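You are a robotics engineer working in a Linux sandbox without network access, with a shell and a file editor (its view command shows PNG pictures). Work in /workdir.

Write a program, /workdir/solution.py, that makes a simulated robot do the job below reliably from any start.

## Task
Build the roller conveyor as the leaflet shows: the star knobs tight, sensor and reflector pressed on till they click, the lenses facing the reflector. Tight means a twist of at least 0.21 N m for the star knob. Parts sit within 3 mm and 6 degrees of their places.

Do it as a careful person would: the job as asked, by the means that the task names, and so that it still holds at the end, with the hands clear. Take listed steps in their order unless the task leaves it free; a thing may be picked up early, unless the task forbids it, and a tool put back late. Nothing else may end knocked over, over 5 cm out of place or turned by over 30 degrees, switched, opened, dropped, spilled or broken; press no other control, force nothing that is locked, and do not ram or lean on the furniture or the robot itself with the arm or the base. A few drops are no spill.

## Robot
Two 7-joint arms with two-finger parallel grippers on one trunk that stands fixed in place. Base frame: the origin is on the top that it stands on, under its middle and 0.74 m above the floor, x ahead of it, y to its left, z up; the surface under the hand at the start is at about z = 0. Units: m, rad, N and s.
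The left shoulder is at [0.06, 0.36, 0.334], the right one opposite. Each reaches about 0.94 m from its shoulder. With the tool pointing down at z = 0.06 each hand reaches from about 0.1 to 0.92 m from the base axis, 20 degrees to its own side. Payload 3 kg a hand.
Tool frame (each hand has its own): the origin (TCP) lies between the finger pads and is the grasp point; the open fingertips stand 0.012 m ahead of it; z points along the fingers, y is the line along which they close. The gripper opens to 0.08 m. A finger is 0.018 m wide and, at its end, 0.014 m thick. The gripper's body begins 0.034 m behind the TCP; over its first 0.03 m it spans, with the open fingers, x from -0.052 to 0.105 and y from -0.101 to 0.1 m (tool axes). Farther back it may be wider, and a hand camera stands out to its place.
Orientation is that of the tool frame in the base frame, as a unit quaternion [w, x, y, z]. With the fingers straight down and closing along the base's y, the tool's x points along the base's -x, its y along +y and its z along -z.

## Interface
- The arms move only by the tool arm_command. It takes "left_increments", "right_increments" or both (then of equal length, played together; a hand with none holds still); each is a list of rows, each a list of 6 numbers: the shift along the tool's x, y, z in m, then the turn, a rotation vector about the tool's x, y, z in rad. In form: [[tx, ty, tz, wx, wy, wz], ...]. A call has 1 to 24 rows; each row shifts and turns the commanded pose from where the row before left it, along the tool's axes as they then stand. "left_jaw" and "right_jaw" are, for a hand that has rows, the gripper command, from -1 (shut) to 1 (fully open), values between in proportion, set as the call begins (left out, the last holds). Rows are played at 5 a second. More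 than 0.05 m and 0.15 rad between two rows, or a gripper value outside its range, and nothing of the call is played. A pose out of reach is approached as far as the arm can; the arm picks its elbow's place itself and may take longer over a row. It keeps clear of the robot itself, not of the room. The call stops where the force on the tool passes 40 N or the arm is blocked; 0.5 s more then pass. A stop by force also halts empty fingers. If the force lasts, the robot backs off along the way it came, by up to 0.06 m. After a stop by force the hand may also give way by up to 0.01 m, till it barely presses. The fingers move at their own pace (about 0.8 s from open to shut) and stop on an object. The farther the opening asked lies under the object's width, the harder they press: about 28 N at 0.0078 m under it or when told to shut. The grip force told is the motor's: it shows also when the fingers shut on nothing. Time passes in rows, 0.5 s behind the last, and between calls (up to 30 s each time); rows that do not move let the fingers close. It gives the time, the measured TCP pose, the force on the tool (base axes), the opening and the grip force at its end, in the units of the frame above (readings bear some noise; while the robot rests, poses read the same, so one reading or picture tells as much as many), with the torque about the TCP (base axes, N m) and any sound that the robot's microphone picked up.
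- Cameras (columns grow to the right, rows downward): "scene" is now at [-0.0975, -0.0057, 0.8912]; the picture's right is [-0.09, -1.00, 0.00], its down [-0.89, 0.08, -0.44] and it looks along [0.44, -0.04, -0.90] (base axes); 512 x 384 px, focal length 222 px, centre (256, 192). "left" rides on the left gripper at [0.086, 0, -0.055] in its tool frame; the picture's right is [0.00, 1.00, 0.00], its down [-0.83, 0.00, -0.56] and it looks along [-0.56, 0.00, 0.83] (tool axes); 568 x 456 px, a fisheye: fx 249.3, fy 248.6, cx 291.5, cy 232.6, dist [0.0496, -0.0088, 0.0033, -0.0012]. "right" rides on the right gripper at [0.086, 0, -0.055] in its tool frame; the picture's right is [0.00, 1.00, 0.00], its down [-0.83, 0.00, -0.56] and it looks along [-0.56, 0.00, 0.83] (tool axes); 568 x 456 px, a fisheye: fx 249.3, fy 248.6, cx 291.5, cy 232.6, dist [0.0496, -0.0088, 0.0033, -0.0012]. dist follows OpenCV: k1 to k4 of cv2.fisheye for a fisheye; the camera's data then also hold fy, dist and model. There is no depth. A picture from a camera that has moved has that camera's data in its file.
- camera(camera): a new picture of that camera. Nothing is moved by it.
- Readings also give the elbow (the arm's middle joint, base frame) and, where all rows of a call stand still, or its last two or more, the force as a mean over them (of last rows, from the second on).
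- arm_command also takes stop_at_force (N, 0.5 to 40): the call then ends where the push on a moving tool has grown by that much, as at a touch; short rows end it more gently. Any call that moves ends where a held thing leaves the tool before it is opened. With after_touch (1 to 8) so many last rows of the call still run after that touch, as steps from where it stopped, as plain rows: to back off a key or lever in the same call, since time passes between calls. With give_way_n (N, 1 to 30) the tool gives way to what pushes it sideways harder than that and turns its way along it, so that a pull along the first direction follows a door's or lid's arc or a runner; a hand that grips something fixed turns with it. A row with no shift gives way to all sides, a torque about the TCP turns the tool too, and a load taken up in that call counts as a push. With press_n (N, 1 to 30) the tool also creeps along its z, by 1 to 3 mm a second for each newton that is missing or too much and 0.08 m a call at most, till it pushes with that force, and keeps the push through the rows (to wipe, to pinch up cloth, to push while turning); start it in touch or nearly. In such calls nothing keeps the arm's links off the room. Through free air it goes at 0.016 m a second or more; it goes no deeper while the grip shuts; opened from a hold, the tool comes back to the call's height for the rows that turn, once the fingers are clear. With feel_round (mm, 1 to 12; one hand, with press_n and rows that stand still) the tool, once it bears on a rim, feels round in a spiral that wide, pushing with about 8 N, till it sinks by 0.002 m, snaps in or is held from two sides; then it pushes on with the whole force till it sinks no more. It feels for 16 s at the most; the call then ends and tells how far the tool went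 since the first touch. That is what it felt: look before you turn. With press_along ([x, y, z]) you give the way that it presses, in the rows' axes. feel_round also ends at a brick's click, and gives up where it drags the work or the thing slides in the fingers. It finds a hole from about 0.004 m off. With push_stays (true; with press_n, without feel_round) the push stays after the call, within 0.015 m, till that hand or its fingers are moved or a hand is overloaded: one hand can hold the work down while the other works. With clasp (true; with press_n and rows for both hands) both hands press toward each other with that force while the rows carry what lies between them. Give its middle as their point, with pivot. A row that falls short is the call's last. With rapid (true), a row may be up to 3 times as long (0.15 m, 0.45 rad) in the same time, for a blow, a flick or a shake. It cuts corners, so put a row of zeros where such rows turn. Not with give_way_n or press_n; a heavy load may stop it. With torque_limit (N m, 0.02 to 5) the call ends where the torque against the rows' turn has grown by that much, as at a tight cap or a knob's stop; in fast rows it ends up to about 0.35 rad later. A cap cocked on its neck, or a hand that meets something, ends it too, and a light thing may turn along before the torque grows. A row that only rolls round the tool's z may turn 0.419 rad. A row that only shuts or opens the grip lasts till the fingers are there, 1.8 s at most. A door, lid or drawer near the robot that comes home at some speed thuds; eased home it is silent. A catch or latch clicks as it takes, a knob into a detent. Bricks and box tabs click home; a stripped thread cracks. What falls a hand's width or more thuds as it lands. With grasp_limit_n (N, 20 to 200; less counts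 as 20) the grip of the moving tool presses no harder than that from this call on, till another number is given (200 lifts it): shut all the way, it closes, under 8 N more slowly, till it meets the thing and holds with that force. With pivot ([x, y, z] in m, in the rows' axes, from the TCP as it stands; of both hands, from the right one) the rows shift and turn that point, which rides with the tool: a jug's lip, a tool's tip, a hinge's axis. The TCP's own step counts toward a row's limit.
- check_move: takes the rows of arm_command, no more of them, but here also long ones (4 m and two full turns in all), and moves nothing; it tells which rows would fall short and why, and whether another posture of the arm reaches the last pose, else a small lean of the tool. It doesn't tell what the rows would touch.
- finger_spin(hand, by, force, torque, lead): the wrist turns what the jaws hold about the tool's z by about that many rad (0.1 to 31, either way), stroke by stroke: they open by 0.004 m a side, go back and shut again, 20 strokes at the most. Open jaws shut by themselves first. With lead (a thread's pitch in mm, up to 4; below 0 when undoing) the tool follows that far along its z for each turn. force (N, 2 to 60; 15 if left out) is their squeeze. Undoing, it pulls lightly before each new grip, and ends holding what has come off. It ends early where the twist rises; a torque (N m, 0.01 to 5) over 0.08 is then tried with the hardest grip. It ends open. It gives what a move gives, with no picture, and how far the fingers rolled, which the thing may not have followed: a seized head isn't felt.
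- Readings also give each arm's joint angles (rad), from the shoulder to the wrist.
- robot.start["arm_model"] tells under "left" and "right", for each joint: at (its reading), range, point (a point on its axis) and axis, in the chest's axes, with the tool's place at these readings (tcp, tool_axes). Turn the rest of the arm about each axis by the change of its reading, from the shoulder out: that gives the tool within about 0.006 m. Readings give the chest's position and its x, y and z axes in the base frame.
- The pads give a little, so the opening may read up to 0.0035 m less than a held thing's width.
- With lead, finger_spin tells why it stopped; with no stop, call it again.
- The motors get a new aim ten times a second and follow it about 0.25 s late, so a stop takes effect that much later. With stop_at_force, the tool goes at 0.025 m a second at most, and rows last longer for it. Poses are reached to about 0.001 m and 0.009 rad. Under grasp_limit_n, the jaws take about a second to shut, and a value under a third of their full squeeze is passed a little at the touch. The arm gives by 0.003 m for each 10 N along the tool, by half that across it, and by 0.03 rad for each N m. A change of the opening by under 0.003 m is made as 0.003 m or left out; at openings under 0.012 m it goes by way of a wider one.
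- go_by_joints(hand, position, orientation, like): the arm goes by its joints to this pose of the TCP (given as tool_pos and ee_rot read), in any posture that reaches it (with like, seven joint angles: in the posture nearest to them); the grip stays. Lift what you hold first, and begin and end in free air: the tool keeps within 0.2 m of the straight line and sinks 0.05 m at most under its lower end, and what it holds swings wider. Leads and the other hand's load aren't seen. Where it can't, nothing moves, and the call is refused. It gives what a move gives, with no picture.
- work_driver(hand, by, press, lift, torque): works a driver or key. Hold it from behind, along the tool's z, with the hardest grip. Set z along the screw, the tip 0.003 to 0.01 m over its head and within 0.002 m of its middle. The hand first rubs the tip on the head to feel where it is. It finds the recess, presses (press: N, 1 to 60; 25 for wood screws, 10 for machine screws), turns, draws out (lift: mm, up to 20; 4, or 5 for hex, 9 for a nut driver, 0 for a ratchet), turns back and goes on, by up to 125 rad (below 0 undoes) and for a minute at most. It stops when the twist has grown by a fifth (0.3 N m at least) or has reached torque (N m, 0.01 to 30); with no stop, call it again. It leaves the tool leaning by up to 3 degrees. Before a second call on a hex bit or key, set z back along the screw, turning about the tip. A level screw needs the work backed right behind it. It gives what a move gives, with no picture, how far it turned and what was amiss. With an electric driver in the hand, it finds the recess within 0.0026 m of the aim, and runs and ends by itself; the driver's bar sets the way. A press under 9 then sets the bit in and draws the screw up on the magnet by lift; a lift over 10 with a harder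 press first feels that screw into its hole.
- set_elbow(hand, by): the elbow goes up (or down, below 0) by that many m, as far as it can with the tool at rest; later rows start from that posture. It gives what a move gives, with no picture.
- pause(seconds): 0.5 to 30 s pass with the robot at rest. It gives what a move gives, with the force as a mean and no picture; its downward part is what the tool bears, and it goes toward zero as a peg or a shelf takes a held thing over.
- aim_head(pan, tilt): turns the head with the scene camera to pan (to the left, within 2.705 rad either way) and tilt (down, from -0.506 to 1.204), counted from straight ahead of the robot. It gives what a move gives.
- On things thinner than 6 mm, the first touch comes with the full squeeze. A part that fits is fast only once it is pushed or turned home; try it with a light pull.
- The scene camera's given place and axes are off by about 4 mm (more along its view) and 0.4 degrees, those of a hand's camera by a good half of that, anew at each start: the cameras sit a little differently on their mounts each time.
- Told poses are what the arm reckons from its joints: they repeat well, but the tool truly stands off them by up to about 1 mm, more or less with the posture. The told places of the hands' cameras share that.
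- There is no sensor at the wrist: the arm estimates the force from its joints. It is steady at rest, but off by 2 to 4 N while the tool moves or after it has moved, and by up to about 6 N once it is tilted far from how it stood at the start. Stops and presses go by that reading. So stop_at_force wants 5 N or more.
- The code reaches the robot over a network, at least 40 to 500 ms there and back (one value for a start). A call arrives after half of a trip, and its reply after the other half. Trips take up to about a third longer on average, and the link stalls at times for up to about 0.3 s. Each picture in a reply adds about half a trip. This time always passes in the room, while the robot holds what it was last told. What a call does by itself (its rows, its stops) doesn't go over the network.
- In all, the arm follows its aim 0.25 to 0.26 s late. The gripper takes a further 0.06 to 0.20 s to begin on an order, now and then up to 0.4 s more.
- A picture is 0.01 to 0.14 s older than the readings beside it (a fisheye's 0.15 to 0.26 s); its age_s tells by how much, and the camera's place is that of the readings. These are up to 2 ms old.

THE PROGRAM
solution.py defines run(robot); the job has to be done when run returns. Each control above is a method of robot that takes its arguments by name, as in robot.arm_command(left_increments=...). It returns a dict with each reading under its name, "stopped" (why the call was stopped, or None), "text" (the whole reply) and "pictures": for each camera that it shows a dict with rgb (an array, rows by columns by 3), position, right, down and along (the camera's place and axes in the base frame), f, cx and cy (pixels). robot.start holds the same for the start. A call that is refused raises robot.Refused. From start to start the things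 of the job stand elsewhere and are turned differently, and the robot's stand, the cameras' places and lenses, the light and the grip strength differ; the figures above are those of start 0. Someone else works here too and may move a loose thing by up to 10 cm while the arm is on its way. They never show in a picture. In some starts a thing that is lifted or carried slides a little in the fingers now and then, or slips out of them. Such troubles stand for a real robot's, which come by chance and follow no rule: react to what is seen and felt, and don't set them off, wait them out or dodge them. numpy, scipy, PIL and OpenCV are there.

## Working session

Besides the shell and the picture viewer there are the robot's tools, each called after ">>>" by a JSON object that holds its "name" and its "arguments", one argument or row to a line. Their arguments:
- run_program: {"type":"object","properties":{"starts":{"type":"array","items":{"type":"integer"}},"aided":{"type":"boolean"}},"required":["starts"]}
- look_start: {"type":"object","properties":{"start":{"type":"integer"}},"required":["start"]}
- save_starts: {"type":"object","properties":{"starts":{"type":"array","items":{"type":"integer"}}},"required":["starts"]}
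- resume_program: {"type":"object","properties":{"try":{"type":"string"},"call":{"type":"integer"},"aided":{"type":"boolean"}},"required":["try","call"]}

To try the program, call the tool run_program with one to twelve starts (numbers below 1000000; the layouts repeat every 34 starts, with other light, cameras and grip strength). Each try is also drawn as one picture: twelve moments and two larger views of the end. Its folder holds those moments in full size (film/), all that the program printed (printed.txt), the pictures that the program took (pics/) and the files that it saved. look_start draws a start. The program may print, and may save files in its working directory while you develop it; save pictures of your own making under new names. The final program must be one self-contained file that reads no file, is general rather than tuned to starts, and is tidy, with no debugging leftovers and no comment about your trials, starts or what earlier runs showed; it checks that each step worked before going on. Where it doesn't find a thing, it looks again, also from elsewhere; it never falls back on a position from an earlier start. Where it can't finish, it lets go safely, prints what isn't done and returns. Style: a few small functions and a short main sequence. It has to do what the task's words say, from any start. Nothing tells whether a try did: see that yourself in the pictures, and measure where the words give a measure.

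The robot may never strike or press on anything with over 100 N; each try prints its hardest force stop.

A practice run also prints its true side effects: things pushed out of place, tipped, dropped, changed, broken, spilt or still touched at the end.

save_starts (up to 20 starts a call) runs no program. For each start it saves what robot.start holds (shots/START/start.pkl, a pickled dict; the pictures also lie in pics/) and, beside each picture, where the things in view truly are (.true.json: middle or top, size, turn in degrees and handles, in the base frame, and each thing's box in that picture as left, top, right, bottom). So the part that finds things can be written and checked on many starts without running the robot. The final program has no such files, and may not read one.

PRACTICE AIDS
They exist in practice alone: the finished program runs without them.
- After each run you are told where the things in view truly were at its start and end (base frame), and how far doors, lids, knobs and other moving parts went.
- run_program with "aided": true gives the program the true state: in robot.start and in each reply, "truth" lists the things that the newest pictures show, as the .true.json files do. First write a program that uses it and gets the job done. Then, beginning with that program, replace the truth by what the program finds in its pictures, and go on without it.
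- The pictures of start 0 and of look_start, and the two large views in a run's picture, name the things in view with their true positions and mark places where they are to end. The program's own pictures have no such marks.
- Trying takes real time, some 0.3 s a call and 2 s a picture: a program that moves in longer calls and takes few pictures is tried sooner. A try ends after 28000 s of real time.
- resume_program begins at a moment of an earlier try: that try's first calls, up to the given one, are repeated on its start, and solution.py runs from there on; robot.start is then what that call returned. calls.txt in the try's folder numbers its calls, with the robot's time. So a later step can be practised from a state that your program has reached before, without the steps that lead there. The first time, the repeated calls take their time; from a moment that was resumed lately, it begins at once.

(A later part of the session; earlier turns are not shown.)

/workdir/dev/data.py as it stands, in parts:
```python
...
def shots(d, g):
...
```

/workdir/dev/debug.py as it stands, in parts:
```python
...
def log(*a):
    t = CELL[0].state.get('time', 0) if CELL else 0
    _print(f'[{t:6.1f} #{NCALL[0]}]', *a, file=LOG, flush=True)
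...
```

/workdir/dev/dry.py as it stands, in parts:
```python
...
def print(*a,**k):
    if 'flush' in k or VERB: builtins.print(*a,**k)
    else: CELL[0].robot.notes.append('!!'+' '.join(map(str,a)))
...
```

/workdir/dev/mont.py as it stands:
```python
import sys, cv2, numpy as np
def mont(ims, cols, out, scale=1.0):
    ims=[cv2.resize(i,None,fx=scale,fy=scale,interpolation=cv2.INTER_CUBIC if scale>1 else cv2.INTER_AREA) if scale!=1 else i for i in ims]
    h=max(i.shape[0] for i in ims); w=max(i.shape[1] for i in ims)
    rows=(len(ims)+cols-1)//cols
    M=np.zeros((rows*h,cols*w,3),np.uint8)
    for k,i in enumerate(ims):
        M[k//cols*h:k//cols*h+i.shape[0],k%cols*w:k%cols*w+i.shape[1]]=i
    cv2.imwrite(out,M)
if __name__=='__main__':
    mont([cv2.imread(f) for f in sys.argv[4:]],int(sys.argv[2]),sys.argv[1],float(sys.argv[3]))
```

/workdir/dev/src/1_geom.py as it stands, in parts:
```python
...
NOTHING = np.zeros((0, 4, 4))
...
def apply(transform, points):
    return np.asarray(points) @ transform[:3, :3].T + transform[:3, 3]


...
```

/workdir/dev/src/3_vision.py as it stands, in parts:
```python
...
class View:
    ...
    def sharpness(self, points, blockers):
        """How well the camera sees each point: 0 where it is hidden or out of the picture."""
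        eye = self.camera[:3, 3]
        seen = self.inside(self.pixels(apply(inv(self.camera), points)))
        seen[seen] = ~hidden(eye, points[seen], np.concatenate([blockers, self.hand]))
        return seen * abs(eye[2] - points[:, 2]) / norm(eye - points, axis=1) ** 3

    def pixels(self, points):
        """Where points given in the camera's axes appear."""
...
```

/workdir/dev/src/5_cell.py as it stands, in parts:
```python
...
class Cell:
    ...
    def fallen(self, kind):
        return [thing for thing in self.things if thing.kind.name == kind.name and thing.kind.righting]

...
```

>>> {"name": "run_program", "arguments": {
  "starts": [125,126,127,128,129,130],
  "aided": true
}}

```text
start 125: the program ran to its end; ended at 1281 s after 662 calls; force stops 0; side effects: rt reflector is still touched; picture: runs/035_start125/film.png
truly, at the start (base frame, m): drive roller middle [0.426, 0.397, 0.02], turned -93.0 degrees; steel roller middle [0.38, 0.399, 0.02], turned -93.0 degrees; steel roller middle [0.472, 0.394, 0.02], turned -93.0 degrees; steel roller middle [0.518, 0.391, 0.02], turned -93.0 degrees; steel roller middle [0.378, -0.308, 0.02], turned -60.0 degrees; steel roller middle [0.418, -0.285, 0.02], turned -60.0 degrees; steel roller middle [0.458, -0.262, 0.02], turned -60.0 degrees; side guide middle [0.199, 0.096, 0.008], turned -89.0 degrees; side guide middle [0.258, 0.069, 0.008], turned -83.0 degrees; end stop middle [0.229, -0.196, 0.023], turned -17.0 degrees; star knob middle [0.29, 0.336, 0.012], turned -95.0 degrees; star knob middle [0.406, -0.039, 0.012], turned -108.0 degrees; star knob middle [0.336, 0.26, 0.012], turned -117.0 degrees; star knob middle [0.29, -0.238, 0.012], turned -100.0 degrees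; light sensor middle [0.181, -0.298, 0.018], turned -84.0 degrees; reflector middle [0.307, 0.455, 0.018], turned -79.0 degrees
truly, at the end (base frame, m): drive roller middle [0.407, 0.213, 0.052], turned 0.0 degrees; steel roller middle [0.407, 0.165, 0.052], turned -180.0 degrees; steel roller middle [0.407, 0.021, 0.052], turned -180.0 degrees; steel roller middle [0.407, -0.027, 0.052], turned -180.0 degrees; steel roller middle [0.408, -0.144, 0.026], turned -7.0 degrees; steel roller middle [0.408, 0.069, 0.052], turned 0.0 degrees; steel roller middle [0.408, 0.117, 0.052], turned -180.0 degrees; side guide middle [0.199, 0.096, 0.008], turned -89.0 degrees; side guide middle [0.258, 0.069, 0.008], turned -83.0 degrees; end stop middle [0.605, 0.475, 0.074], turned -66.0 degrees; star knob middle [0.437, 0.018, 0.012], turned 73.0 degrees; star knob middle [0.62, 0.361, 0.012], turned 72.0 degrees; star knob middle [0.336, 0.26, 0.012], turned -117.0 degrees; star knob middle [0.433, 0.188, 0.059], turned 6.0 degrees; light sensor middle [0.419, -0.024, 0.01], turned 147.0 degrees; reflector middle [0.154, 0.387, 0.018], turned -75.0 degrees

start 126: the program ran to its end; ended at 1384 s after 751 calls; force stops 0; side effects: none; picture: runs/035_start126/film.png
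truly, at the start (base frame, m): drive roller middle [0.494, 0.373, 0.02], turned -90.0 degrees; steel roller middle [0.448, 0.373, 0.02], turned -90.0 degrees; steel roller middle [0.54, 0.374, 0.02], turned -90.0 degrees; steel roller middle [0.586, 0.374, 0.02], turned -90.0 degrees; steel roller middle [0.439, -0.278, 0.02], turned -89.0 degrees; steel roller middle [0.485, -0.277, 0.02], turned -89.0 degrees; steel roller middle [0.531, -0.277, 0.02], turned -89.0 degrees; side guide middle [0.206, 0.107, 0.008], turned -89.0 degrees; side guide middle [0.28, 0.069, 0.008], turned -93.0 degrees; end stop middle [0.167, -0.207, 0.023], turned 16.0 degrees; star knob middle [0.185, 0.328, 0.012], turned -66.0 degrees; star knob middle [0.291, -0.168, 0.012], turned -73.0 degrees; star knob middle [0.363, 0.314, 0.012], turned -109.0 degrees; star knob middle [0.289, -0.275, 0.012], turned -54.0 degrees; light sensor middle [0.233, -0.31, 0.018], turned -80.0 degrees; reflector middle [0.288, 0.366, 0.018], turned -70.0 degrees
truly, at the end (base frame, m): drive roller middle [0.408, 0.213, 0.052], turned 180.0 degrees; steel roller middle [0.407, 0.165, 0.052], turned 0.0 degrees; steel roller middle [0.383, -0.136, 0.029], turned -60.0 degrees; steel roller middle [0.407, 0.117, 0.052], turned -180.0 degrees; steel roller middle [0.407, 0.07, 0.052], turned 0.0 degrees; steel roller middle [0.407, 0.021, 0.052], turned -180.0 degrees; steel roller middle [0.432, 0.142, 0.077], turned -90.0 degrees; side guide middle [0.206, 0.107, 0.008], turned -89.0 degrees; side guide middle [0.28, 0.069, 0.008], turned -93.0 degrees; end stop middle [0.428, -0.072, 0.025], turned 90.0 degrees; star knob middle [0.185, 0.328, 0.012], turned -66.0 degrees; star knob middle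 [0.291, -0.168, 0.012], turned -73.0 degrees; star knob middle [0.367, 0.145, 0.013], turned -94.0 degrees; star knob middle [0.457, -0.013, 0.034], turned -162.0 degrees; light sensor middle [0.452, -0.013, 0.01], turned -110.0 degrees; reflector middle [0.46, 0.185, 0.066], turned 98.0 degrees

start 127: the program ran to its end; ended at 1134 s after 573 calls; force stops 0; side effects: none; picture: runs/035_start127/film.png
truly, at the start (base frame, m): drive roller middle [0.441, 0.396, 0.02], turned -75.0 degrees; steel roller middle [0.397, 0.384, 0.02], turned -75.0 degrees; steel roller middle [0.485, 0.408, 0.02], turned -75.0 degrees; steel roller middle [0.53, 0.42, 0.02], turned -75.0 degrees; steel roller middle [0.42, -0.334, 0.02], turned -62.0 degrees; steel roller middle [0.461, -0.312, 0.02], turned -62.0 degrees; steel roller middle [0.502, -0.291, 0.02], turned -62.0 degrees; side guide middle [0.193, 0.097, 0.008], turned -88.0 degrees; side guide middle [0.252, 0.021, 0.008], turned -89.0 degrees; end stop middle [0.165, -0.226, 0.023], turned 36.0 degrees; star knob middle [0.17, 0.291, 0.012], turned -109.0 degrees; star knob middle [0.291, -0.179, 0.012], turned -115.0 degrees; star knob middle [0.301, 0.315, 0.012], turned -65.0 degrees; star knob middle [0.269, -0.233, 0.012], turned -99.0 degrees; light sensor middle [0.293, -0.301, 0.018], turned -109.0 degrees; reflector middle [0.229, 0.293, 0.018], turned -66.0 degrees
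truly, at the end (base frame, m): drive roller middle [0.407, 0.213, 0.052], turned -180.0 degrees; steel roller middle [0.408, 0.165, 0.052], turned -180.0 degrees; steel roller middle [0.408, 0.117, 0.052], turned -180.0 degrees; steel roller middle [0.407, -0.027, 0.052], turned -180.0 degrees; steel roller middle [0.407, 0.021, 0.052], turned 0.0 degrees; steel roller middle [0.237, 0.006, 0.028], turned -23.0 degrees; steel roller middle [0.408, 0.069, 0.052], turned 0.0 degrees; side guide middle [0.171, 0.096, 0.008], turned -83.0 degrees; side guide middle [0.253, 0.023, 0.008], turned -89.0 degrees; end stop middle [0.266, -0.069, 0.042], turned 169.0 degrees; star knob middle [0.415, -0.216, 0.012], turned 154.0 degrees; star knob middle [0.291, -0.179, 0.012], turned -115.0 degrees; star knob middle [0.301, 0.315, 0.012], turned -65.0 degrees; star knob middle [0.454, 0.047, 0.057], turned -121.0 degrees; light sensor middle [0.467, 0.268, 0.01], turned -31.0 degrees; reflector middle [0.384, -0.058, 0.018], turned 179.0 degrees

start 128: the program ran to its end; ended at 1083 s after 505 calls; force stops 0; side effects: none; picture: runs/035_start128/film.png
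truly, at the start (base frame, m): drive roller middle [0.428, 0.427, 0.02], turned -113.0 degrees; steel roller middle [0.385, 0.445, 0.02], turned -113.0 degrees; steel roller middle [0.47, 0.409, 0.02], turned -113.0 degrees; steel roller middle [0.512, 0.391, 0.02], turned -113.0 degrees; steel roller middle [0.348, -0.329, 0.02], turned -83.0 degrees; steel roller middle [0.394, -0.323, 0.02], turned -83.0 degrees; steel roller middle [0.439, -0.317, 0.02], turned -83.0 degrees; side guide middle [0.163, 0.014, 0.008], turned -79.0 degrees; side guide middle [0.249, 0.019, 0.008], turned -98.0 degrees; end stop middle [0.165, -0.231, 0.023], turned -5.0 degrees; star knob middle [0.233, 0.296, 0.012], turned -91.0 degrees; star knob middle [0.382, -0.165, 0.012], turned -98.0 degrees; star knob middle [0.236, 0.228, 0.012], turned -84.0 degrees; star knob middle [0.286, -0.286, 0.012], turned -81.0 degrees; light sensor middle [0.228, -0.207, 0.018], turned -76.0 degrees; reflector middle [0.235, 0.341, 0.018], turned -120.0 degrees
truly, at the end (base frame, m): drive roller middle [0.407, 0.213, 0.052], turned 0.0 degrees; steel roller middle [0.407, 0.165, 0.052], turned -180.0 degrees; steel roller middle [0.407, 0.021, 0.052], turned 0.0 degrees; steel roller middle [0.407, 0.069, 0.052], turned -180.0 degrees; steel roller middle [0.348, -0.329, 0.02], turned -83.0 degrees; steel roller middle [0.427, 0.095, 0.066], turned -178.0 degrees; steel roller middle [0.408, 0.117, 0.052], turned 0.0 degrees; side guide middle [0.163, 0.014, 0.008], turned -79.0 degrees; side guide middle [0.249, 0.019, 0.008], turned -98.0 degrees; end stop middle [0.385, -0.081, 0.059], turned -81.0 degrees; star knob middle [0.233, 0.296, 0.012], turned -91.0 degrees; star knob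 middle [0.382, -0.165, 0.012], turned -98.0 degrees; star knob middle [0.408, 0.139, 0.061], turned -160.0 degrees; star knob middle [0.454, 0.143, 0.059], turned -60.0 degrees; light sensor middle [0.421, 0.147, 0.01], turned -150.0 degrees; reflector middle [0.39, -0.028, 0.009], turned -77.0 degrees

start 129: the program ran to its end; ended at 1305 s after 672 calls; force stops 0; side effects: none; picture: runs/035_start129/film.png
truly, at the start (base frame, m): drive roller middle [0.513, 0.295, 0.02], turned -96.0 degrees; steel roller middle [0.468, 0.3, 0.02], turned -96.0 degrees; steel roller middle [0.559, 0.29, 0.02], turned -96.0 degrees; steel roller middle [0.605, 0.285, 0.02], turned -96.0 degrees; steel roller middle [0.423, -0.402, 0.02], turned -91.0 degrees; steel roller middle [0.469, -0.402, 0.02], turned -91.0 degrees; steel roller middle [0.515, -0.403, 0.02], turned -91.0 degrees; side guide middle [0.204, -0.008, 0.008], turned -92.0 degrees; side guide middle [0.264, -0.057, 0.008], turned -89.0 degrees; end stop middle [0.228, -0.376, 0.023], turned 4.0 degrees; star knob middle [0.384, 0.251, 0.012], turned -112.0 degrees; star knob middle [0.358, -0.302, 0.012], turned -69.0 degrees; star knob middle [0.365, 0.155, 0.012], turned -113.0 degrees; star knob middle [0.203, -0.245, 0.012], turned -72.0 degrees; light sensor middle [0.183, -0.384, 0.018], turned -113.0 degrees; reflector middle [0.159, 0.172, 0.018], turned -98.0 degrees
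truly, at the end (base frame, m): drive roller middle [0.408, 0.113, 0.052], turned -180.0 degrees; steel roller middle [0.408, 0.065, 0.052], turned 0.0 degrees; steel roller middle [0.408, 0.017, 0.052], turned -180.0 degrees; steel roller middle [0.455, -0.168, 0.029], turned -86.0 degrees; steel roller middle [0.42, -0.127, 0.042], turned 0.0 degrees; steel roller middle [0.408, -0.079, 0.052], turned 0.0 degrees; steel roller middle [0.408, -0.031, 0.052], turned 180.0 degrees; side guide middle [0.202, -0.009, 0.008], turned -92.0 degrees; side guide middle [0.264, -0.057, 0.008], turned -89.0 degrees; end stop middle [0.382, 0.27, 0.007], turned 180.0 degrees; star knob middle [0.326, 0.232, 0.013], turned -35.0 degrees; star knob middle [0.425, -0.005, 0.059], turned -173.0 degrees; star knob middle [0.365, 0.155, 0.012], turned -113.0 degrees; star knob middle [0.349, -0.296, 0.012], turned -42.0 degrees; reflector middle [0.13, 0.224, 0.018], turned -62.0 degrees; leaflet middle [0.65, -0.084, 0.133], turned -96.0 degrees

start 130: the program ran to its end; ended at 1780 s after 999 calls; force stops 1, the hardest at 40 N; side effects: none; picture: runs/035_start130/film.png
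truly, at the start (base frame, m): drive roller middle [0.42, 0.385, 0.02], turned -116.0 degrees; steel roller middle [0.379, 0.405, 0.02], turned -116.0 degrees; steel roller middle [0.461, 0.365, 0.02], turned -116.0 degrees; steel roller middle [0.503, 0.345, 0.02], turned -116.0 degrees; steel roller middle [0.472, -0.315, 0.02], turned -74.0 degrees; steel roller middle [0.516, -0.303, 0.02], turned -74.0 degrees; steel roller middle [0.56, -0.29, 0.02], turned -74.0 degrees; side guide middle [0.192, 0.104, 0.008], turned -96.0 degrees; side guide middle [0.256, 0.068, 0.008], turned -92.0 degrees; end stop middle [0.226, -0.282, 0.023], turned -11.0 degrees; star knob middle [0.292, 0.315, 0.012], turned -117.0 degrees; star knob middle [0.275, -0.17, 0.012], turned -58.0 degrees; star knob middle [0.264, 0.255, 0.012], turned -80.0 degrees; star knob middle [0.362, -0.214, 0.012], turned -63.0 degrees; light sensor middle [0.158, -0.236, 0.018], turned -54.0 degrees; reflector middle [0.256, 0.444, 0.018], turned -106.0 degrees
truly, at the end (base frame, m): drive roller middle [0.408, 0.213, 0.052], turned 0.0 degrees; steel roller middle [0.407, 0.165, 0.052], turned 0.0 degrees; steel roller middle [0.408, 0.069, 0.052], turned 180.0 degrees; steel roller middle [0.407, 0.117, 0.052], turned -180.0 degrees; steel roller middle [0.407, -0.075, 0.052], turned 0.0 degrees; steel roller middle [0.408, -0.027, 0.052], turned 0.0 degrees; steel roller middle [0.406, 0.021, 0.052], turned 0.0 degrees; side guide middle [0.483, 0.069, 0.068], turned -90.0 degrees; side guide middle [0.351, -0.05, 0.072], turned -38.0 degrees; end stop middle [0.622, 0.42, 0.023], turned -164.0 degrees; star knob middle [0.292, 0.315, 0.012], turned -117.0 degrees; star knob middle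 [0.374, 0.043, 0.059], turned -20.0 degrees; star knob middle [0.17, 0.278, 0.013], turned -139.0 degrees; star knob middle [0.384, -0.003, 0.06], turned 95.0 degrees; light sensor middle [0.438, -0.055, 0.065], turned 90.0 degrees; reflector middle [0.454, 0.171, 0.01], turned -179.0 degrees
```

```bash
cd /workdir; for s in 125 126 127; do echo == $s; grep -h PRINT runs/035_start$s/log.txt | cut -c1-230; done
```

```text
== 125
[ 278.5 #168] PRINT dropped steel roller [347.53 -95.94 164.66]
[ 278.5 #168] PRINT steel roller 4 test drop
[ 309.3 #189] PRINT again 41 {('steel roller', (0.408, -0.143, 0.026), 158)}
[ 391.7 #228] PRINT steel roller 6 no hand gets at the steel roller
[ 426.3 #251] PRINT again 58 {('steel roller', (0.408, -0.143, 0.026), 158)}
[ 426.3 #251] PRINT steel roller 6 no hand gets at the steel roller
[ 494.5 #277] PRINT steel roller 6 the leaflet is not to be seen
[ 533.5 #302] PRINT steel roller 6 the leaflet is not to be seen
[ 537.2 #304] PRINT GAVE UP
[ 566.2 #320] PRINT dropped star knob [344.71 -91.51 124.16]
[ 604.2 #346] PRINT the leaflet is not to be seen
[ 637.2 #369] PRINT again 88 {('star knob', (0.437, 0.017, 0.012), 180)}
[ 693.8 #387] PRINT examined 97 star knob 90 True [432.1   19.62  12.21][16.21  4.06 38.25] (array([437.,  17.,  12.]), 180)
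[ 716.5 #396] PRINT examined 100 star knob 75 True [436.58  17.23  11.35][-1.32 -0.49 13.24] (array([437.,  17.,  12.]), 180)
[ 716.5 #396] PRINT no hand gets at the star knob
[ 759.9 #416] PRINT dropped end stop [441.98  42.52 122.97]
[ 790.6 #436] PRINT again 106 {('end stop', (0.442, 0.065, 0.071), 77)}
[ 832.1 #445] PRINT examined 111 end stop 90 True [441.29  65.29  71.24][12.82 -0.74  6.71] (array([442.,  65.,  71.]), 77)
[ 846.4 #454] PRINT examined 114 end stop 90 True [441.19  65.27  71.27][12.95 -0.76  6.66] (array([442.,  65.,  71.]), 77)
[ 904.4 #490] PRINT the fallen end stop is no longer where it was
[ 933.6 #509] PRINT again 123 set()
[ 933.6 #509] PRINT not perched 0 [(-90, array([604., 475.,  75.]))]
[ 986.3 #526] PRINT dropped light sensor [ 347.23 -125.68  131.1 ]
[1017.7 #548] PRINT again 131 set()
[1017.7 #548] PRINT not perched 0 [(90, array([419., -24.,  10.]))]
[1072.0 #566] PRINT dropped star knob [445.51 130.12 141.91]
[1099.2 #586] PRINT again 140 {('star knob', (0.433, 0.188, 0.059), 129)}
[1099.2 #586] PRINT not perched 0 [(90, array([437.,  17.,  11.])), (52, array([433., 218.,  15.]))]
[1155.9 #603] PRINT dropped reflector [374.52 232.79 159.62]
[1184.2 #623] PRINT again 148 {('reflector', (0.154, 0.385, 0.02), 12), ('reflector', (0.154, 0.385, 0.02), 9), ('reflector', (0.154, 0.385, 0.02), 10), ('reflector', (0.154, 0.385, 0.02), 11)}
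[1232.8 #634] PRINT examined 153 reflector 90 True [607.16 483.66  78.64][  -0.37   -5.86 -160.08] []
[1246.6 #643] PRINT the fallen reflector is no longer where it was
[1280.7 #662] PRINT again 159 set()
[1280.7 #662] PRINT not perched 0 []
== 126
[ 151.1 #99] PRINT dropped steel roller [460.1  -87.27 134.65]
[ 151.1 #99] PRINT steel roller 2 test drop
[ 180.1 #122] PRINT again 26 {('steel roller', (0.383, -0.136, 0.029), 26)}
[ 371.3 #232] PRINT dropped steel roller [429.04 147.48 136.81]
[ 371.3 #232] PRINT steel roller 5 test drop
[ 402.4 #254] PRINT again 60 {('steel roller', (0.383, -0.136, 0.029), 26), ('steel roller', (0.432, 0.142, 0.077), 56)}
[ 489.3 #285] PRINT steel roller 5 no loose steel roller is to be seen
[ 517.7 #304] PRINT again 73 {('steel roller', (0.383, -0.136, 0.029), 26), ('steel roller', (0.432, 0.142, 0.077), 56)}
[ 589.4 #328] PRINT steel roller 5 no hand gets at the steel roller
[ 620.4 #348] PRINT again 86 {('steel roller', (0.383, -0.136, 0.029), 26), ('steel roller', (0.432, 0.142, 0.077), 56)}
[ 702.4 #377] PRINT steel roller 5 no hand gets at the steel roller
[ 707.4 #379] PRINT GAVE UP
[ 743.9 #400] PRINT dropped star knob [394.58 -77.04 162.47]
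[ 782.3 #428] PRINT the leaflet is not to be seen
[ 810.4 #448] PRINT again 109 {('star knob', (0.367, 0.145, 0.013), 61)}
[ 854.3 #460] PRINT examined 114 star knob 90 True [354.22 138.38  70.28][ 1.89 -0.59  0.52] []
[ 886.7 #475] PRINT examined 117 star knob 90 True [353.93 141.41  76.99][-5.75  0.34  0.35] []
[ 925.7 #489] PRINT the fingers missed the star knob
[ 959.8 #513] PRINT dropped end stop [438.22 -30.45 123.28]
[ 995.6 #539] PRINT the leaflet is not to be seen
[1023.6 #559] PRINT again 132 {('end stop', (0.428, -0.073, 0.025), 87)}
[1065.0 #568] PRINT examined 137 end stop 90 True [429.3  -72.58  25.91][-11.66  11.56 101.26] (array([428., -73.,  25.]), 87)
[1078.6 #577] PRINT examined 140 end stop 90 True [428.77 -72.47  26.67][-11.47  10.98 101.69] (array([428., -73.,  25.]), 87)
[1078.6 #577] PRINT no hand gets at the end stop
[1117.8 #599] PRINT dropped light sensor [437.17 -26.56 131.35]
[1153.4 #625] PRINT the leaflet is not to be seen
[1181.3 #645] PRINT again 153 set()
[1181.3 #645] PRINT not perched 0 [(90, array([452., -13.,  12.]))]
[1232.4 #662] PRINT dropped star knob [440.17  15.81 157.68]
[1268.0 #688] PRINT the leaflet is not to be seen
[1295.7 #710] PRINT again 168 {('star knob', (0.457, -0.013, 0.034), 90)}
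[1295.7 #710] PRINT not perched 0 [(61, array([366., 145.,  16.])), (90, array([466.,   5.,  14.]))]
[1345.5 #724] PRINT dropped reflector [464.1  134.58 151.51]
[1383.3 #751] PRINT again 176 {('reflector', (0.46, 0.185, 0.066), 128)}
[1383.3 #751] PRINT not perched 0 []
== 127
[ 188.2 #123] PRINT dropped steel roller [340.06 128.81 149.73]
[ 188.2 #123] PRINT steel roller 3 test drop
[ 216.5 #143] PRINT again 32 set()
[ 296.7 #178] PRINT dropped steel roller [327.94 186.43 149.33]
[ 296.7 #178] PRINT steel roller 4 test drop
[ 326.7 #203] PRINT again 46 {('steel roller', (0.237, 0.005, 0.028), 169)}
[ 366.5 #210] PRINT steel roller 4 the fingers do not get round the steel roller
[ 395.1 #229] PRINT again 53 {('steel roller', (0.237, 0.005, 0.028), 169)}
[ 476.9 #269] PRINT steel roller 6 no hand gets at the steel roller
[ 509.4 #291] PRINT again 70 {('steel roller', (0.237, 0.005, 0.028), 169)}
[ 555.5 #301] PRINT steel roller 6 the fingers do not get round the steel roller
[ 583.0 #323] PRINT again 78 {('steel roller', (0.237, 0.005, 0.028), 169)}
[ 626.5 #331] PRINT steel roller 6 the fingers do not get round the steel roller
[ 658.6 #353] PRINT again 85 {('steel roller', (0.237, 0.006, 0.028), 169)}
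[ 704.6 #364] PRINT steel roller 6 there is no free spot for the steel roller
[ 716.0 #368] PRINT GAVE UP
[ 751.7 #391] PRINT dropped star knob [457.28  48.13 124.31]
[ 781.1 #411] PRINT again 96 {('star knob', (0.454, 0.047, 0.057), 16)}
[ 781.1 #411] PRINT not perched 0 []
[ 845.5 #431] PRINT dropped end stop [318.52 -76.88 121.25]
[ 873.2 #451] PRINT again 104 {('end stop', (0.266, -0.069, 0.042), 90)}
[ 873.2 #451] PRINT not perched 1 []
[ 921.9 #464] PRINT dropped light sensor [443.64 171.8  138.03]
[ 950.0 #486] PRINT again 112 set()
[ 950.0 #486] PRINT not perched 0 [(90, array([467., 267.,  10.]))]
[1012.9 #509] PRINT dropped star knob [ 416.35 -121.9   134.78]
[1043.1 #529] PRINT again 120 {('star knob', (0.454, 0.047, 0.057), 16)}
[1043.1 #529] PRINT not perched 0 [(75, array([ 415., -215.,   12.]))]
[1103.8 #551] PRINT dropped reflector [424.1  -28.29 154.08]
[1133.7 #573] PRINT again 128 set()
[1133.7 #573] PRINT not perched 0 []
```

```bash
cd /workdir; for s in 128 129 130; do echo == $s; grep -h PRINT runs/035_start$s/log.txt | cut -c1-200; done
```

```text
== 128
[ 328.3 #185] PRINT dropped steel roller [428.45  97.64 157.09]
[ 328.3 #185] PRINT steel roller 5 test drop
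[ 364.1 #206] PRINT again 45 {('steel roller', (0.427, 0.095, 0.066), 34)}
[ 364.1 #206] PRINT steel roller 5 no hand gets at the steel roller
[ 426.4 #225] PRINT again 50 {('steel roller', (0.427, 0.095, 0.066), 34)}
[ 426.4 #225] PRINT steel roller 5 no hand gets at the steel roller
[ 489.2 #245] PRINT again 55 {('steel roller', (0.427, 0.095, 0.066), 34)}
[ 489.2 #245] PRINT steel roller 5 no hand gets at the steel roller
[ 522.2 #247] PRINT GAVE UP
[ 555.4 #264] PRINT dropped star knob [408.77 137.16 126.82]
[ 587.5 #284] PRINT again 63 {('star knob', (0.407, 0.139, 0.061), 18)}
[ 654.2 #308] PRINT not perched 1 []
[ 681.7 #325] PRINT dropped end stop [352.14 -93.53 121.95]
[ 717.4 #346] PRINT again 77 {('end stop', (0.385, -0.081, 0.059), 33)}
[ 761.2 #355] PRINT not perched 1 []
[ 800.0 #377] PRINT dropped light sensor [395.85 129.26 124.14]
[ 835.4 #398] PRINT again 88 {('light sensor', (0.421, 0.147, 0.01), 90)}
[ 923.3 #429] PRINT not perched 1 []
[ 957.3 #446] PRINT dropped star knob [456.64 142.2  137.54]
[ 994.0 #468] PRINT again 102 {('star knob', (0.408, 0.139, 0.061), 15), ('star knob', (0.454, 0.143, 0.059), 17)}
[ 994.0 #468] PRINT not perched 0 [(90, array([468., 130.,  14.])), (90, array([409., 129.,  13.]))]
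[1049.8 #485] PRINT dropped reflector [369.88  -4.89 141.77]
[1082.4 #505] PRINT again 110 set()
[1082.4 #505] PRINT not perched 0 [(90, array([391., -28.,  11.]))]
== 129
[ 169.1 #120] PRINT dropped steel roller [ 353.7  -159.04  123.97]
[ 169.1 #120] PRINT steel roller 3 test drop
[ 194.1 #139] PRINT again 32 {('steel roller', (0.455, -0.168, 0.029), 30)}
[ 268.9 #166] PRINT examined 41 steel roller 0 True [ 521.59 -217.29   32.91][-8.67 -4.38 81.92] []
[ 268.9 #166] PRINT steel roller 3 no hand gets at the steel roller
[ 297.7 #186] PRINT again 44 {('steel roller', (0.455, -0.168, 0.029), 30)}
[ 388.1 #227] PRINT dropped steel roller [351.17   0.25 127.56]
[ 388.1 #227] PRINT steel roller 4 test drop
[ 425.8 #255] PRINT again 58 {('steel roller', (0.455, -0.168, 0.029), 30), ('steel roller', (0.144, 0.198, 0.013), 25)}
[ 557.6 #315] PRINT steel roller 5 the right hand was held up: it fell short
[ 587.2 #337] PRINT again 79 {('steel roller', (0.455, -0.168, 0.029), 30), ('steel roller', (0.144, 0.198, 0.013), 25)}
[ 726.4 #409] PRINT steel roller 6 no loose steel roller is to be seen
[ 753.3 #429] PRINT again 101 {('steel roller', (0.455, -0.168, 0.029), 30), ('steel roller', (0.42, -0.127, 0.042), 37)}
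[ 838.7 #459] PRINT steel roller 6 no loose steel roller is to be seen
[ 869.9 #481] PRINT again 114 {('steel roller', (0.455, -0.168, 0.029), 30), ('steel roller', (0.42, -0.127, 0.042), 37)}
[ 869.9 #481] PRINT steel roller 6 no hand gets at the steel roller
[ 923.9 #500] PRINT again 119 {('steel roller', (0.455, -0.168, 0.029), 30), ('steel roller', (0.42, -0.127, 0.042), 37)}
[ 923.9 #500] PRINT steel roller 6 no hand gets at the steel roller
[ 955.9 #502] PRINT GAVE UP
[ 982.5 #518] PRINT dropped star knob [420.26 -63.92 161.  ]
[1007.9 #537] PRINT again 127 {('star knob', (0.424, -0.006, 0.059), 129)}
[1007.9 #537] PRINT not perched 0 [(90, array([ 463., -107.,   13.]))]
[1065.3 #554] PRINT dropped end stop [454.73 103.35 149.45]
[1091.4 #573] PRINT again 135 set()
[1091.4 #573] PRINT not perched 0 [(90, array([382., 270.,   6.]))]
[1145.9 #593] PRINT dropped light sensor [360.23 -57.6  132.09]
[1172.5 #615] PRINT again 143 {('light sensor', (0.457, -0.078, 0.009), 90)}
[1172.5 #615] PRINT not perched 0 [(90, array([499., 561.,   9.]))]
[1221.6 #632] PRINT dropped star knob [376.71 -37.16 152.72]
[1250.0 #653] PRINT again 151 {('star knob', (0.425, -0.005, 0.059), 133)}
[1250.0 #653] PRINT not perched 0 [(61, array([326., 234.,  15.])), (61, array([ 349., -298.,   13.])), (90, array([459., -93.,  14.]))]
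[1304.9 #672] PRINT again 156 set()
[1304.9 #672] PRINT not perched 0 []
== 130
[ 221.8 #159] PRINT dropped steel roller [338.1  226.6  169.27]
[ 221.8 #159] PRINT steel roller 4 test drop
[ 248.3 #179] PRINT again 42 {('steel roller', (0.207, 0.172, 0.013), 13)}
[ 346.1 #230] PRINT steel roller 6 the fingers do not get round the steel roller
[ 375.8 #253] PRINT again 61 set()
[ 423.1 #267] PRINT dropped side guide [460.6  108.15 151.49]
[ 423.1 #267] PRINT steel roller 6 test drop
[ 447.9 #287] PRINT again 69 set()
[ 500.4 #305] PRINT steel roller 6 the right hand was held up: stopped in row 1 (right hand): the force on the tool changed by as much as was asked; the commanded pose now lies on the row's line, as f
[ 541.3 #338] PRINT again 78 set()
[ 620.7 #377] PRINT dropped side guide [338.78  72.45 153.65]
[ 620.7 #377] PRINT far side guide test drop
[ 645.5 #396] PRINT again 93 {('side guide', (0.477, 0.039, 0.072), 0), ('side guide', (0.383, 0.07, 0.082), 175)}
[ 701.1 #414] PRINT examined 101 side guide 0 True [383.03  70.83  82.19][-5.52 -0.06 83.61] (array([383.,  70.,  82.]), 175)
[ 750.4 #444] PRINT far side guide the side guide does not go in
[ 787.1 #470] PRINT again 113 {('side guide', (0.477, 0.042, 0.07), 6)}
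[ 842.5 #488] PRINT examined 121 side guide 0 True [477.4   41.84  70.9 ][-5.58  2.05 38.2 ] (array([477.,  42.,  70.]), 6)
[ 895.1 #524] PRINT dropped side guide [369.69 -53.17 132.18]
[ 895.1 #524] PRINT near side guide test drop
[ 921.4 #544] PRINT again 133 {('side guide', (0.375, -0.036, 0.077), 92)}
[ 994.1 #573] PRINT near side guide the side guide is no longer where it was
[1019.4 #595] PRINT again 145 {('side guide', (0.351, -0.049, 0.072), 87)}
[1072.3 #610] PRINT examined 152 side guide 0 True [351.83 -51.4   75.57][  3.45  16.3  142.4 ] (array([351., -49.,  72.]), 87)
[1090.7 #621] PRINT near side guide the fingers missed the side guide
[1119.4 #643] PRINT again 157 {('side guide', (0.351, -0.049, 0.072), 87)}
[1156.4 #649] PRINT near side guide no loose side guide is to be seen
[1164.0 #651] PRINT GAVE UP
[1197.6 #674] PRINT dropped star knob [415.17  66.47 148.01]
[1223.1 #697] PRINT again 167 {('star knob', (0.374, 0.043, 0.059), 130), ('star knob', (0.17, 0.278, 0.013), 61)}
[1301.3 #736] PRINT not perched 1 [(61, array([168., 280.,  16.]))]
[1344.8 #761] PRINT dropped end stop [339.29 178.44 127.41]
[1371.6 #782] PRINT again 181 {('end stop', (0.348, 0.183, 0.082), 32)}
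[1414.0 #794] PRINT examined 186 end stop 0 True [343.76 181.5   83.55][-32.66   4.72  17.72] (array([348., 183.,  82.]), 32)
[1446.7 #815] PRINT UP end stop [620. 420.  23.]
[1467.4 #833] PRINT dropped light sensor [379.14 -40.87 129.65]
[1495.6 #854] PRINT again 195 {('light sensor', (0.438, -0.055, 0.065), 53)}
[1495.6 #854] PRINT not perched 0 []
[1541.4 #868] PRINT dropped star knob [382.89  26.49 120.21]
[1565.6 #887] PRINT again 203 {('star knob', (0.374, 0.043, 0.059), 131), ('star knob', (0.17, 0.278, 0.013), 61), ('star knob', (0.384, -0.003, 0.06), 127)}
[1622.8 #911] PRINT not perched 1 [(61, array([168., 279.,  17.])), (90, array([369.,  63.,  14.]))]
[1646.7 #929] PRINT dropped reflector [422.67  93.8  141.08]
[1671.8 #948] PRINT again 217 {('reflector', (0.454, 0.171, 0.01), 90)}
[1738.7 #970] PRINT examined 225 reflector 90 True [ 694.84 -191.88   79.66][  3.24  11.69 -80.95] []
[1741.6 #973] PRINT examined 226 reflector 90 True [ 744.17 -240.84   72.11][-51.11 -10.99  73.83] []
[1752.6 #979] PRINT no hand gets at the reflector
[1779.4 #999] PRINT again 229 {('reflector', (0.454, 0.171, 0.01), 90)}
[1779.4 #999] PRINT not perched 0 [(90, array([  64., -279.,    9.]))]
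```

```bash
cd /workdir; for d in runs/0{2[5-9],3[0-4]}_*; do [ -f $d/log.txt ] && grep -h "PRINT" $d/log.txt | grep -i "left the\|not in the fingers" | cut -c1-150 | sed "s|^|$(basename $d) |"; done; ls runs | cut -c1-3 | sort | uniq -c | tail -12 | tr '\n' ' '
```

```text
026_start34 [1342.4 #622] PRINT star knob 3: the left hand was held up: stopped in row 4 (left hand): the held thing left the tool; the commanded pose is now the 
026_start34 [1434.8 #662] PRINT star knob 3: the left hand was held up: stopped in row 4 (left hand): the held thing left the tool; the commanded pose is now the 
026_start34 [1531.8 #701] PRINT star knob 3: the left hand was held up: stopped in row 4 (left hand): the held thing left the tool; the commanded pose is now the 
026_start35 [ 193.7 #124] PRINT steel roller 3: the left hand was held up: stopped in row 4 (left hand): the held thing left the tool; the commanded pose is now t
026_start35 [1355.3 #729] PRINT end stop: the left hand was held up: stopped in row 4 (left hand): the held thing left the tool; the commanded pose is now the mea
026_start46 [ 178.2 #118] PRINT steel roller 3: the left hand was held up: stopped in row 4 (left hand): the held thing left the tool; the commanded pose is now t
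026_start46 [ 245.5 #156] PRINT steel roller 3: the left hand was held up: stopped in row 3 (left hand): the held thing left the tool; the commanded pose is now t
026_start46 [1227.4 #703] PRINT end stop: the left hand was held up: stopped in row 4 (left hand): the held thing left the tool; the commanded pose is now the mea
029_start102 [ 722.5 #469] PRINT star knob 1: the left hand was held up: stopped in row 5 (left hand): the held thing left the tool; the commanded pose is now the 
029_start48 [ 682.1 #432] PRINT star knob 3: the star knob is not in the fingers
029_start49 [ 246.9 #119] PRINT steel roller 1: the left hand was held up: stopped in row 4 (left hand): the held thing left the tool; the commanded pose is now t
029_start52 [ 231.3 #131] PRINT steel roller 4: the right hand was held up: stopped in row 4 (right hand): the held thing left the tool; the commanded pose is now
029_start52 [ 369.6 #199] PRINT steel roller 6: the right hand was held up: stopped in row 4 (right hand): the held thing left the tool; the commanded pose is now
029_start52 [ 526.9 #270] PRINT near side guide: the right hand was held up: stopped in row 4 (right hand): the held thing left the tool; the commanded pose is no
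029_start55 [ 289.6 #187] PRINT steel roller 6: the right hand was held up: stopped in row 4 (right hand): the held thing left the tool; the commanded pose is now
030_start49 [ 224.8 #110] PRINT reflector the left hand was held up: stopped (left hand): the held thing left the tool; the commanded pose is now the measured one
030_start55 [ 349.7 #213] PRINT reflector the right hand was held up: stopped in row 14 (right hand): the held thing left the tool; the commanded pose is now the 
031_start3 [ 149.1 #95] PRINT the left hand was held up: stopped in row 4 (left hand): the held thing left the tool; the commanded pose is now the measured one
033_start125 [ 200.7 #117] PRINT steel roller 2: the left hand was held up: stopped in row 3 (left hand): the held thing left the tool; the commanded pose is now t
033_start130 [  87.9 #54] PRINT drive roller: the left hand was held up: stopped in row 4 (left hand): the held thing left the tool; the commanded pose is now the 
034_start137 [ 395.4 #249] PRINT far side guide: the right hand was held up: stopped in row 10 (right hand): the held thing left the tool; the commanded pose is no
034_start150 [ 754.4 #410] PRINT star knob 3: the left hand was held up: stopped in row 6 (left hand): the held thing left the tool; the commanded pose is now the 
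034_start156 [ 225.6 #173] PRINT steel roller 5: the right hand was held up: stopped in row 8 (right hand): the held thing left the tool; the commanded pose is now
      1 024       4 025      10 026       1 027       3 028      12 029       5 030       6 031       8 032      12 033      12 034       6 035 
```

```bash
cd /workdir; cat dev/fallen.py | head -50; cat dev/debug.py | head -90; nproc
```

```text
import sys; sys.path.insert(0,'/workdir/dev')
from data import *; exec(code())
import re,time
np.set_printoptions(precision=1,suppress=True,linewidth=200)
KINDS=[FRAME,LEAFLET,*RACKS,*STOCK,*sum(FALLEN.values(),[]),*HEADLONG.values()]
def cell_at(run,call):
    snaps=pickle.load(open(f'/workdir/runs/{run}/snaps.pkl','rb')); s=snaps[max(k for k in snaps if k<=call)]
    c=Cell.__new__(Cell); c.things=[]
    for k,v in s['things']:
        t=Thing(KINDS[k],v['pose']); vars(t).update(v); c.things.append(t)
    c.frame,c.leaflet=[next(t for t in c.things if t.kind is k) for k in (FRAME,LEAFLET)]
    return c
def tell(t,T):
    c=[u for u in T if u['name']==t.kind.name]
    if not c: return f'{t.kind.name[-6:]} r{t.kind.righting} NO TRUTH'
    u=min(c,key=lambda u:norm(t.pose[:3,3]-u['centre'])); d=norm(t.pose[:3,3]-u['centre'])*1e3
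    tilt={0:0,75:180,61:60,90:90,-90:90}[t.kind.righting]
    ok=d<5 and (abs(tilt-u['tilt'])<12 or (u['tilt']==180 and t.kind in(SENSOR,REFLECTOR)))
    return f"{'' if ok else '**'}{t.kind.name[-6:]} {tilt}/{u['tilt']} d{d:.0f}"
find_leaflet=lambda cell:None
if __name__=='__main__':
  for run in sys.argv[1:]:
    V,st=shots('runs/'+run,globals()); L=open(f'runs/{run}/log.txt').read()
    T=[]
    for v in V[::-1][:24]:
        T+=[u for u in v.truth or [] if not any(w['name']==u['name'] and norm(np.array(w['centre'])-u['centre'])<.012 for w in T)]
    m=re.search(r'STEP again (\d+)',L); t0=time.time()
    if m:
        n=int(m.group(1)); c=cell_at(run,47); note_things(c,V[n:n+4],FALLEN)
        print(run,'over',' | '.join(tell(t,T) for t in c.things if t.kind.name in [k.name for k in FALLEN]),f'{time.time()-t0:.0f}s')
    for m in re.finditer(r'#(\d+)\] PRINT close (.*) (\d+) \[(.*)\]',L):
        c=cell_at(run,int(m.group(1))); p=np.array(m.group(4).split(),float)/1000; n=int(m.group(3))
        c.things=[t for t in c.things if not (t.kind.name==m.group(2) and norm(t.pose[:3,3]-p)<.002)]
        part=next(k for k in FALLEN if k.name==m.group(2)); t=Thing(FALLEN[part][0],shift(*p+np.random.default_rng(n).normal(0,.0015,3))@turn(z=n)); c.things.append(t)
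        it=iter(V[n:n+3]); look_at=lambda *a:next(it,None)
        try: t=examine(c,t); print('  close',tell(t,T),end='')
        except Trouble as e: print('  close **',m.group(2),p*1e3,end='')
    print()


# ---- development logging
import pickle, time, traceback
np.set_printoptions(precision=2, suppress=True, linewidth=220)
LOG = open('log.txt', 'w'); SHOTS = []; CELL = []; NCALL = [0]
def log(*a):
    t = CELL[0].state.get('time', 0) if CELL else 0
    _print(f'[{t:6.1f} #{NCALL[0]}]', *a, file=LOG, flush=True)
def show(P): 
    return f'{P[:3,3]*1000}{Rotation.from_matrix(P[:3,:3]).as_rotvec()/DEG}'
def dshow(A, B):
    d = difference(A, B); return f'{d[:3]*1000}{d[3:]/DEG}'
_init = Cell.__init__
def _i(self, robot):
    _init(self, robot); CELL[:] = [self]
Cell.__init__ = _i
_ir = Arm.verdict
def _r(self, w):
    NCALL[0] += 1; r = _ir(self, w)
    if 'every row' not in r: log('check', show(w[-1]), r.split('short:')[-1][:200])
    return r
Arm.verdict = _r
_do = Cell.do
def _d(self, control, **kw):
    NCALL[0] += 1
    try: r = _do(self, control, **kw)
    except NoWay as e: log('REFUSED', str(e)[:260], np.array(kw.get('position', [])), np.array(kw.get('like', []))); raise
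    side = kw.get('hand') or ('left' if 'left_increments' in kw else 'right')
    opts = {k: v for k, v in kw.items() if 'increments' not in k and k not in ('like', 'position', 'orientation', 'press_along', 'hand')}
    known = ('stops so far', 'time', 'left_', 'right_', 'chest', 'head', 'stopped', 'text', 'pictures', 'truth')
    extra = {k: v for k, v in r.items() if not k.startswith(known) and 'joints allow' not in k and k != 'stops so far'}
    SNAP[NCALL[0]] = snapshot()
    if control == 'go_by_joints': extra['like'] = np.array(kw['like']); extra['off'] = float(round(abs(extra['like'] - r[side + '_joint angles']).max(), 2))
    if r['stopped'] and 'asked' not in r['stopped']: extra['q'] = np.array(r[side + '_joint angles'])
    log(control, side, len(kw.get(side + '_increments', [])), opts, np.array(r[side + '_tool_pos']) * 1000, 'F', np.array(r[side + '_force']), 'T', r[side + '_ft_torque'][2], 'w', r[side + '_width'], (r['stopped'] or '').replace('; the commanded pose now lies on the row\'s line, as far along as the tool got', ''), extra or '')
    return r
Cell.do = _d
_look = Arm.look
def _l(self):
    robot = self.cell.robot; got = []
    class Spy:
        def camera(s, **k):
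            got.append(robot.camera(**k)); return got[0]
    self.cell.robot = Spy()
    try: v = _look(self)
    finally: self.cell.robot = robot
    NCALL[0] += 1; v.n = len(SHOTS); tr = got[0].get('truth')
    if isinstance(tr, dict): tr = tr.get('things', tr)
    SHOTS.append(dict(truth=tr, name=self.name, call=NCALL[0], pic={k: x for k, x in v.lens.items() if k != 'rgb'}, tool=self.pose, mount=self.mount, width=float(self.reading('width')), fits=[]))
    log('look', self.name, v.n); return v
Arm.look = _l
SNAP = {}
KINDS = [FRAME, LEAFLET, *RACKS, *STOCK, *sum(FALLEN.values(), []), *HEADLONG.values()]
def snapshot():
    c = CELL[0]
    ix = lambda t: None if t is None else c.things.index(t) if t in c.things else None
    return dict(things=[(KINDS.index(t.kind), {k: v for k, v in vars(t).items() if k != 'kind'}) for t in c.things], model=c.robot.start['arm_model'], state={k: v for k, v in c.state.items() if k.startswith(('left_', 'right_')) },
                arms=[{k: (ix(v) if k == 'held' else v) for k, v in vars(a).items() if k in ('aim', 'agreed', 'opening', 'held', 'grip', 'mount', 'parked', 'solids', 'links')} for a in c.arms])
def restore(robot, folder, call):
    snaps = pickle.load(open(f'/workdir/runs/{folder}/snaps.pkl', 'rb')); s = snaps[min(k for k in snaps if k > call) if call + 1 in snaps and False else max(k for k in snaps if k <= call)]
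    robot.start.setdefault('arm_model', s['model'])
    robot.start['pictures'] = pickle.load(open('/workdir/shots/0/start.pkl', 'rb'))['pictures']
    c = Cell(robot); NCALL[0] = call
    for k, v in s['things']:
        t = Thing(KINDS[k], v['pose']); vars(t).update(v); c.things.append(t)
    c.frame, c.leaflet = [next(t for t in c.things if t.kind is k) for k in (FRAME, LEAFLET)]
    for a, v in zip(c.arms, s['arms']):
        vars(a).update(v); a.held = None if v['held'] is None else c.things[v['held']]; a.aim = a.pose
    return c
QUIET = []
_find = Cell.find
def _f(self, kind, views, *a, **k):
    QUIET.append(1)
    try: r = _find(self, kind, views, *a, **k)
    finally: QUIET.pop()
    log('find', kind[0].name, [v.n for v in views], [f'{t.kind.righting or ""}{show(t.pose)}' for t in r]); return r
Cell.find = _f
_fit = fit
def true_error(kind, place, truth):
    c = [t for t in truth or [] if t['name'] == kind.name]
    if not c: return ''
    t = min(c, key=lambda t: norm(place[:3, 3] - t['centre']))
    err = (place[:3, 3] - t['centre']) * 1000
    return f"ERR {np.round(err @ place[:3, :3], 1)} yaw {(heading(place) / DEG - t['yaw'] + 15) % 30 - 15:.1f} tilt {np.arccos(min(1, abs(place[2, 2]))) / DEG:.1f}/{t['tilt']}"
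def fit(views, kind, start, spread, blockers, *a, **k):
    r = _fit(views, kind, start, spread, blockers, *a, **k); start = start[0]
    if len(views) <= 3 and not QUIET:
        log('   fit', kind.name, [v.n for v in views], dshow(start, r[0]), f'{r[1]:.2f}', true_error(kind, r[0], SHOTS[views[-1].n]['truth']))
        for v in views: SHOTS[v.n]['fits'].append((kind.name, start, r[0], r[1], np.float32(blockers), spread))
2
```

```bash
cd /workdir; grep -n "find leaflet\|find steel" runs/035_start125/log.txt | cut -c1-330 | tail -14; cat dev/crop.py | head -20
```

```text
441:[ 637.2 #369] find steel roller [88, 89, 90, 91] ['[566.54 -60.58  20.46][ 0.09 -0.08 92.71]']
511:[ 790.6 #436] find leaflet [110] ['[567.97  13.41   6.2 ][-0.13  0.04  2.91]']
514:[ 790.6 #436] find steel roller [106, 107, 108, 109] []
585:[ 933.6 #509] find leaflet [127] ['[568.51  14.11   6.51][-0.09  0.01  2.89]']
588:[ 933.6 #509] find steel roller [123, 124, 125, 126] ['[ 570.24 -122.85   19.9 ][ 0.05 -0.05 93.61]']
630:[1013.9 #545] find leaflet [135] []
633:[1017.7 #548] find leaflet [136] ['[569.36  13.69   6.04][-0.03  0.02  3.08]']
636:[1017.7 #548] find steel roller [131, 132, 133, 134] ['[ 401.15 -146.84   15.41][  0.21   0.01 177.87]']
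680:[1099.2 #586] find leaflet [144] ['[567.84  13.11   6.21][-0.19  0.08  2.93]']
683:[1099.2 #586] find steel roller [140, 141, 142, 143] ['[ 401.18 -147.12   14.59][  0.27   0.02 177.87]']
726:[1184.2 #623] find leaflet [152] ['[567.93  14.19   6.29][-0.09  0.08  2.88]']
729:[1184.2 #623] find steel roller [148, 149, 150, 151] ['[ 401.75 -147.38   14.26][  0.43   0.03 177.93]']
767:[1280.7 #662] find leaflet [163] ['[568.48  13.27   6.66][-0.15 -0.    2.92]']
770:[1280.7 #662] find steel roller [159, 160, 161, 162] ['[ 570.5  -122.74   19.6 ][-0.01  0.01 94.08]']
"""crop.py out cols x0 x1 y0 y1 scale dir looks... : montage of crops of numbered looks"""
import sys,glob,os,cv2,numpy as np
sys.path.insert(0,'/workdir/dev')
from mont import mont
cols=int(sys.argv[1]); x0,x1,y0,y1=map(int,sys.argv[2].split(',')); sc=float(sys.argv[3]); ims=[]
for a in sys.argv[4:]:
    if not a.lstrip('-').isdigit():
        files=sorted((f for f in glob.glob(a+'/pics/*.png') if not os.path.basename(f).startswith('000')),key=lambda f:int(os.path.basename(f).split('_')[0])); continue
    im=cv2.imread(files[int(a)])[y0:y1,x0:x1]
    im=cv2.resize((255*(im/255.)**0.7).astype(np.uint8),None,fx=sc,fy=sc,interpolation=cv2.INTER_CUBIC if sc>1 else cv2.INTER_AREA)
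    cv2.putText(im,a,(3,14),0,.5,(255,0,255),1); ims.append(im)
mont(ims,cols,'/workdir/v/a.png')
```

```bash
cd /workdir; cat > dev/perch.py <<'E'
import sys; sys.path.insert(0,'/workdir/dev')
__name__='m'
exec(open('/workdir/dev/fallen.py').read())
CASES=[]
def cases():
    out=[]
    for s in range(125,131):
        run=f'035_start{s}'; L=open(f'/workdir/runs/{run}/log.txt').read(); seen=set()
        for m in re.finditer(r'#(\d+)\] PRINT again (\d+) (\{.*\})',L):
            for name,p,tilt in eval(m.group(3)):
                key=(name,tuple(np.round(np.array(p)/.004)))
                if key in seen: continue
                seen.add(key); out.append((run,int(m.group(1)),int(m.group(2)),name,np.array(p),tilt))
    return out
E
python3 - <<'E'
exec(open('/workdir/dev/perch.py').read())
C=cases(); tiles=[]; cache={}
for i,(run,call,n,name,p,tilt) in enumerate(C):
    if run not in cache: cache={run:shots('runs/'+run,globals())[0]}
    V=cache[run]; best=max(V[n:n+4],key=lambda v:v.sharpness(p[None],NOTHING)[0])
    u,w=best.pixels(apply(inv(best.camera),p[None]))[0]
    t=cv2.getRectSubPix(best.lens['rgb'],(100,100),(float(u),float(w))); t=cv2.resize(t,None,fx=2,fy=2,interpolation=cv2.INTER_CUBIC)
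    cv2.putText(t,f'{i} {name[-6:]}',(2,14),0,.5,(255,255,0),1); tiles.append(t)
while len(tiles)%8: tiles.append(tiles[0]*0)
cv2.imwrite('v/a.png',np.vstack([np.hstack(tiles[k:k+8]) for k in range(0,len(tiles),8)])[...,::-1]); print(len(C))
E
```

```text
37
```

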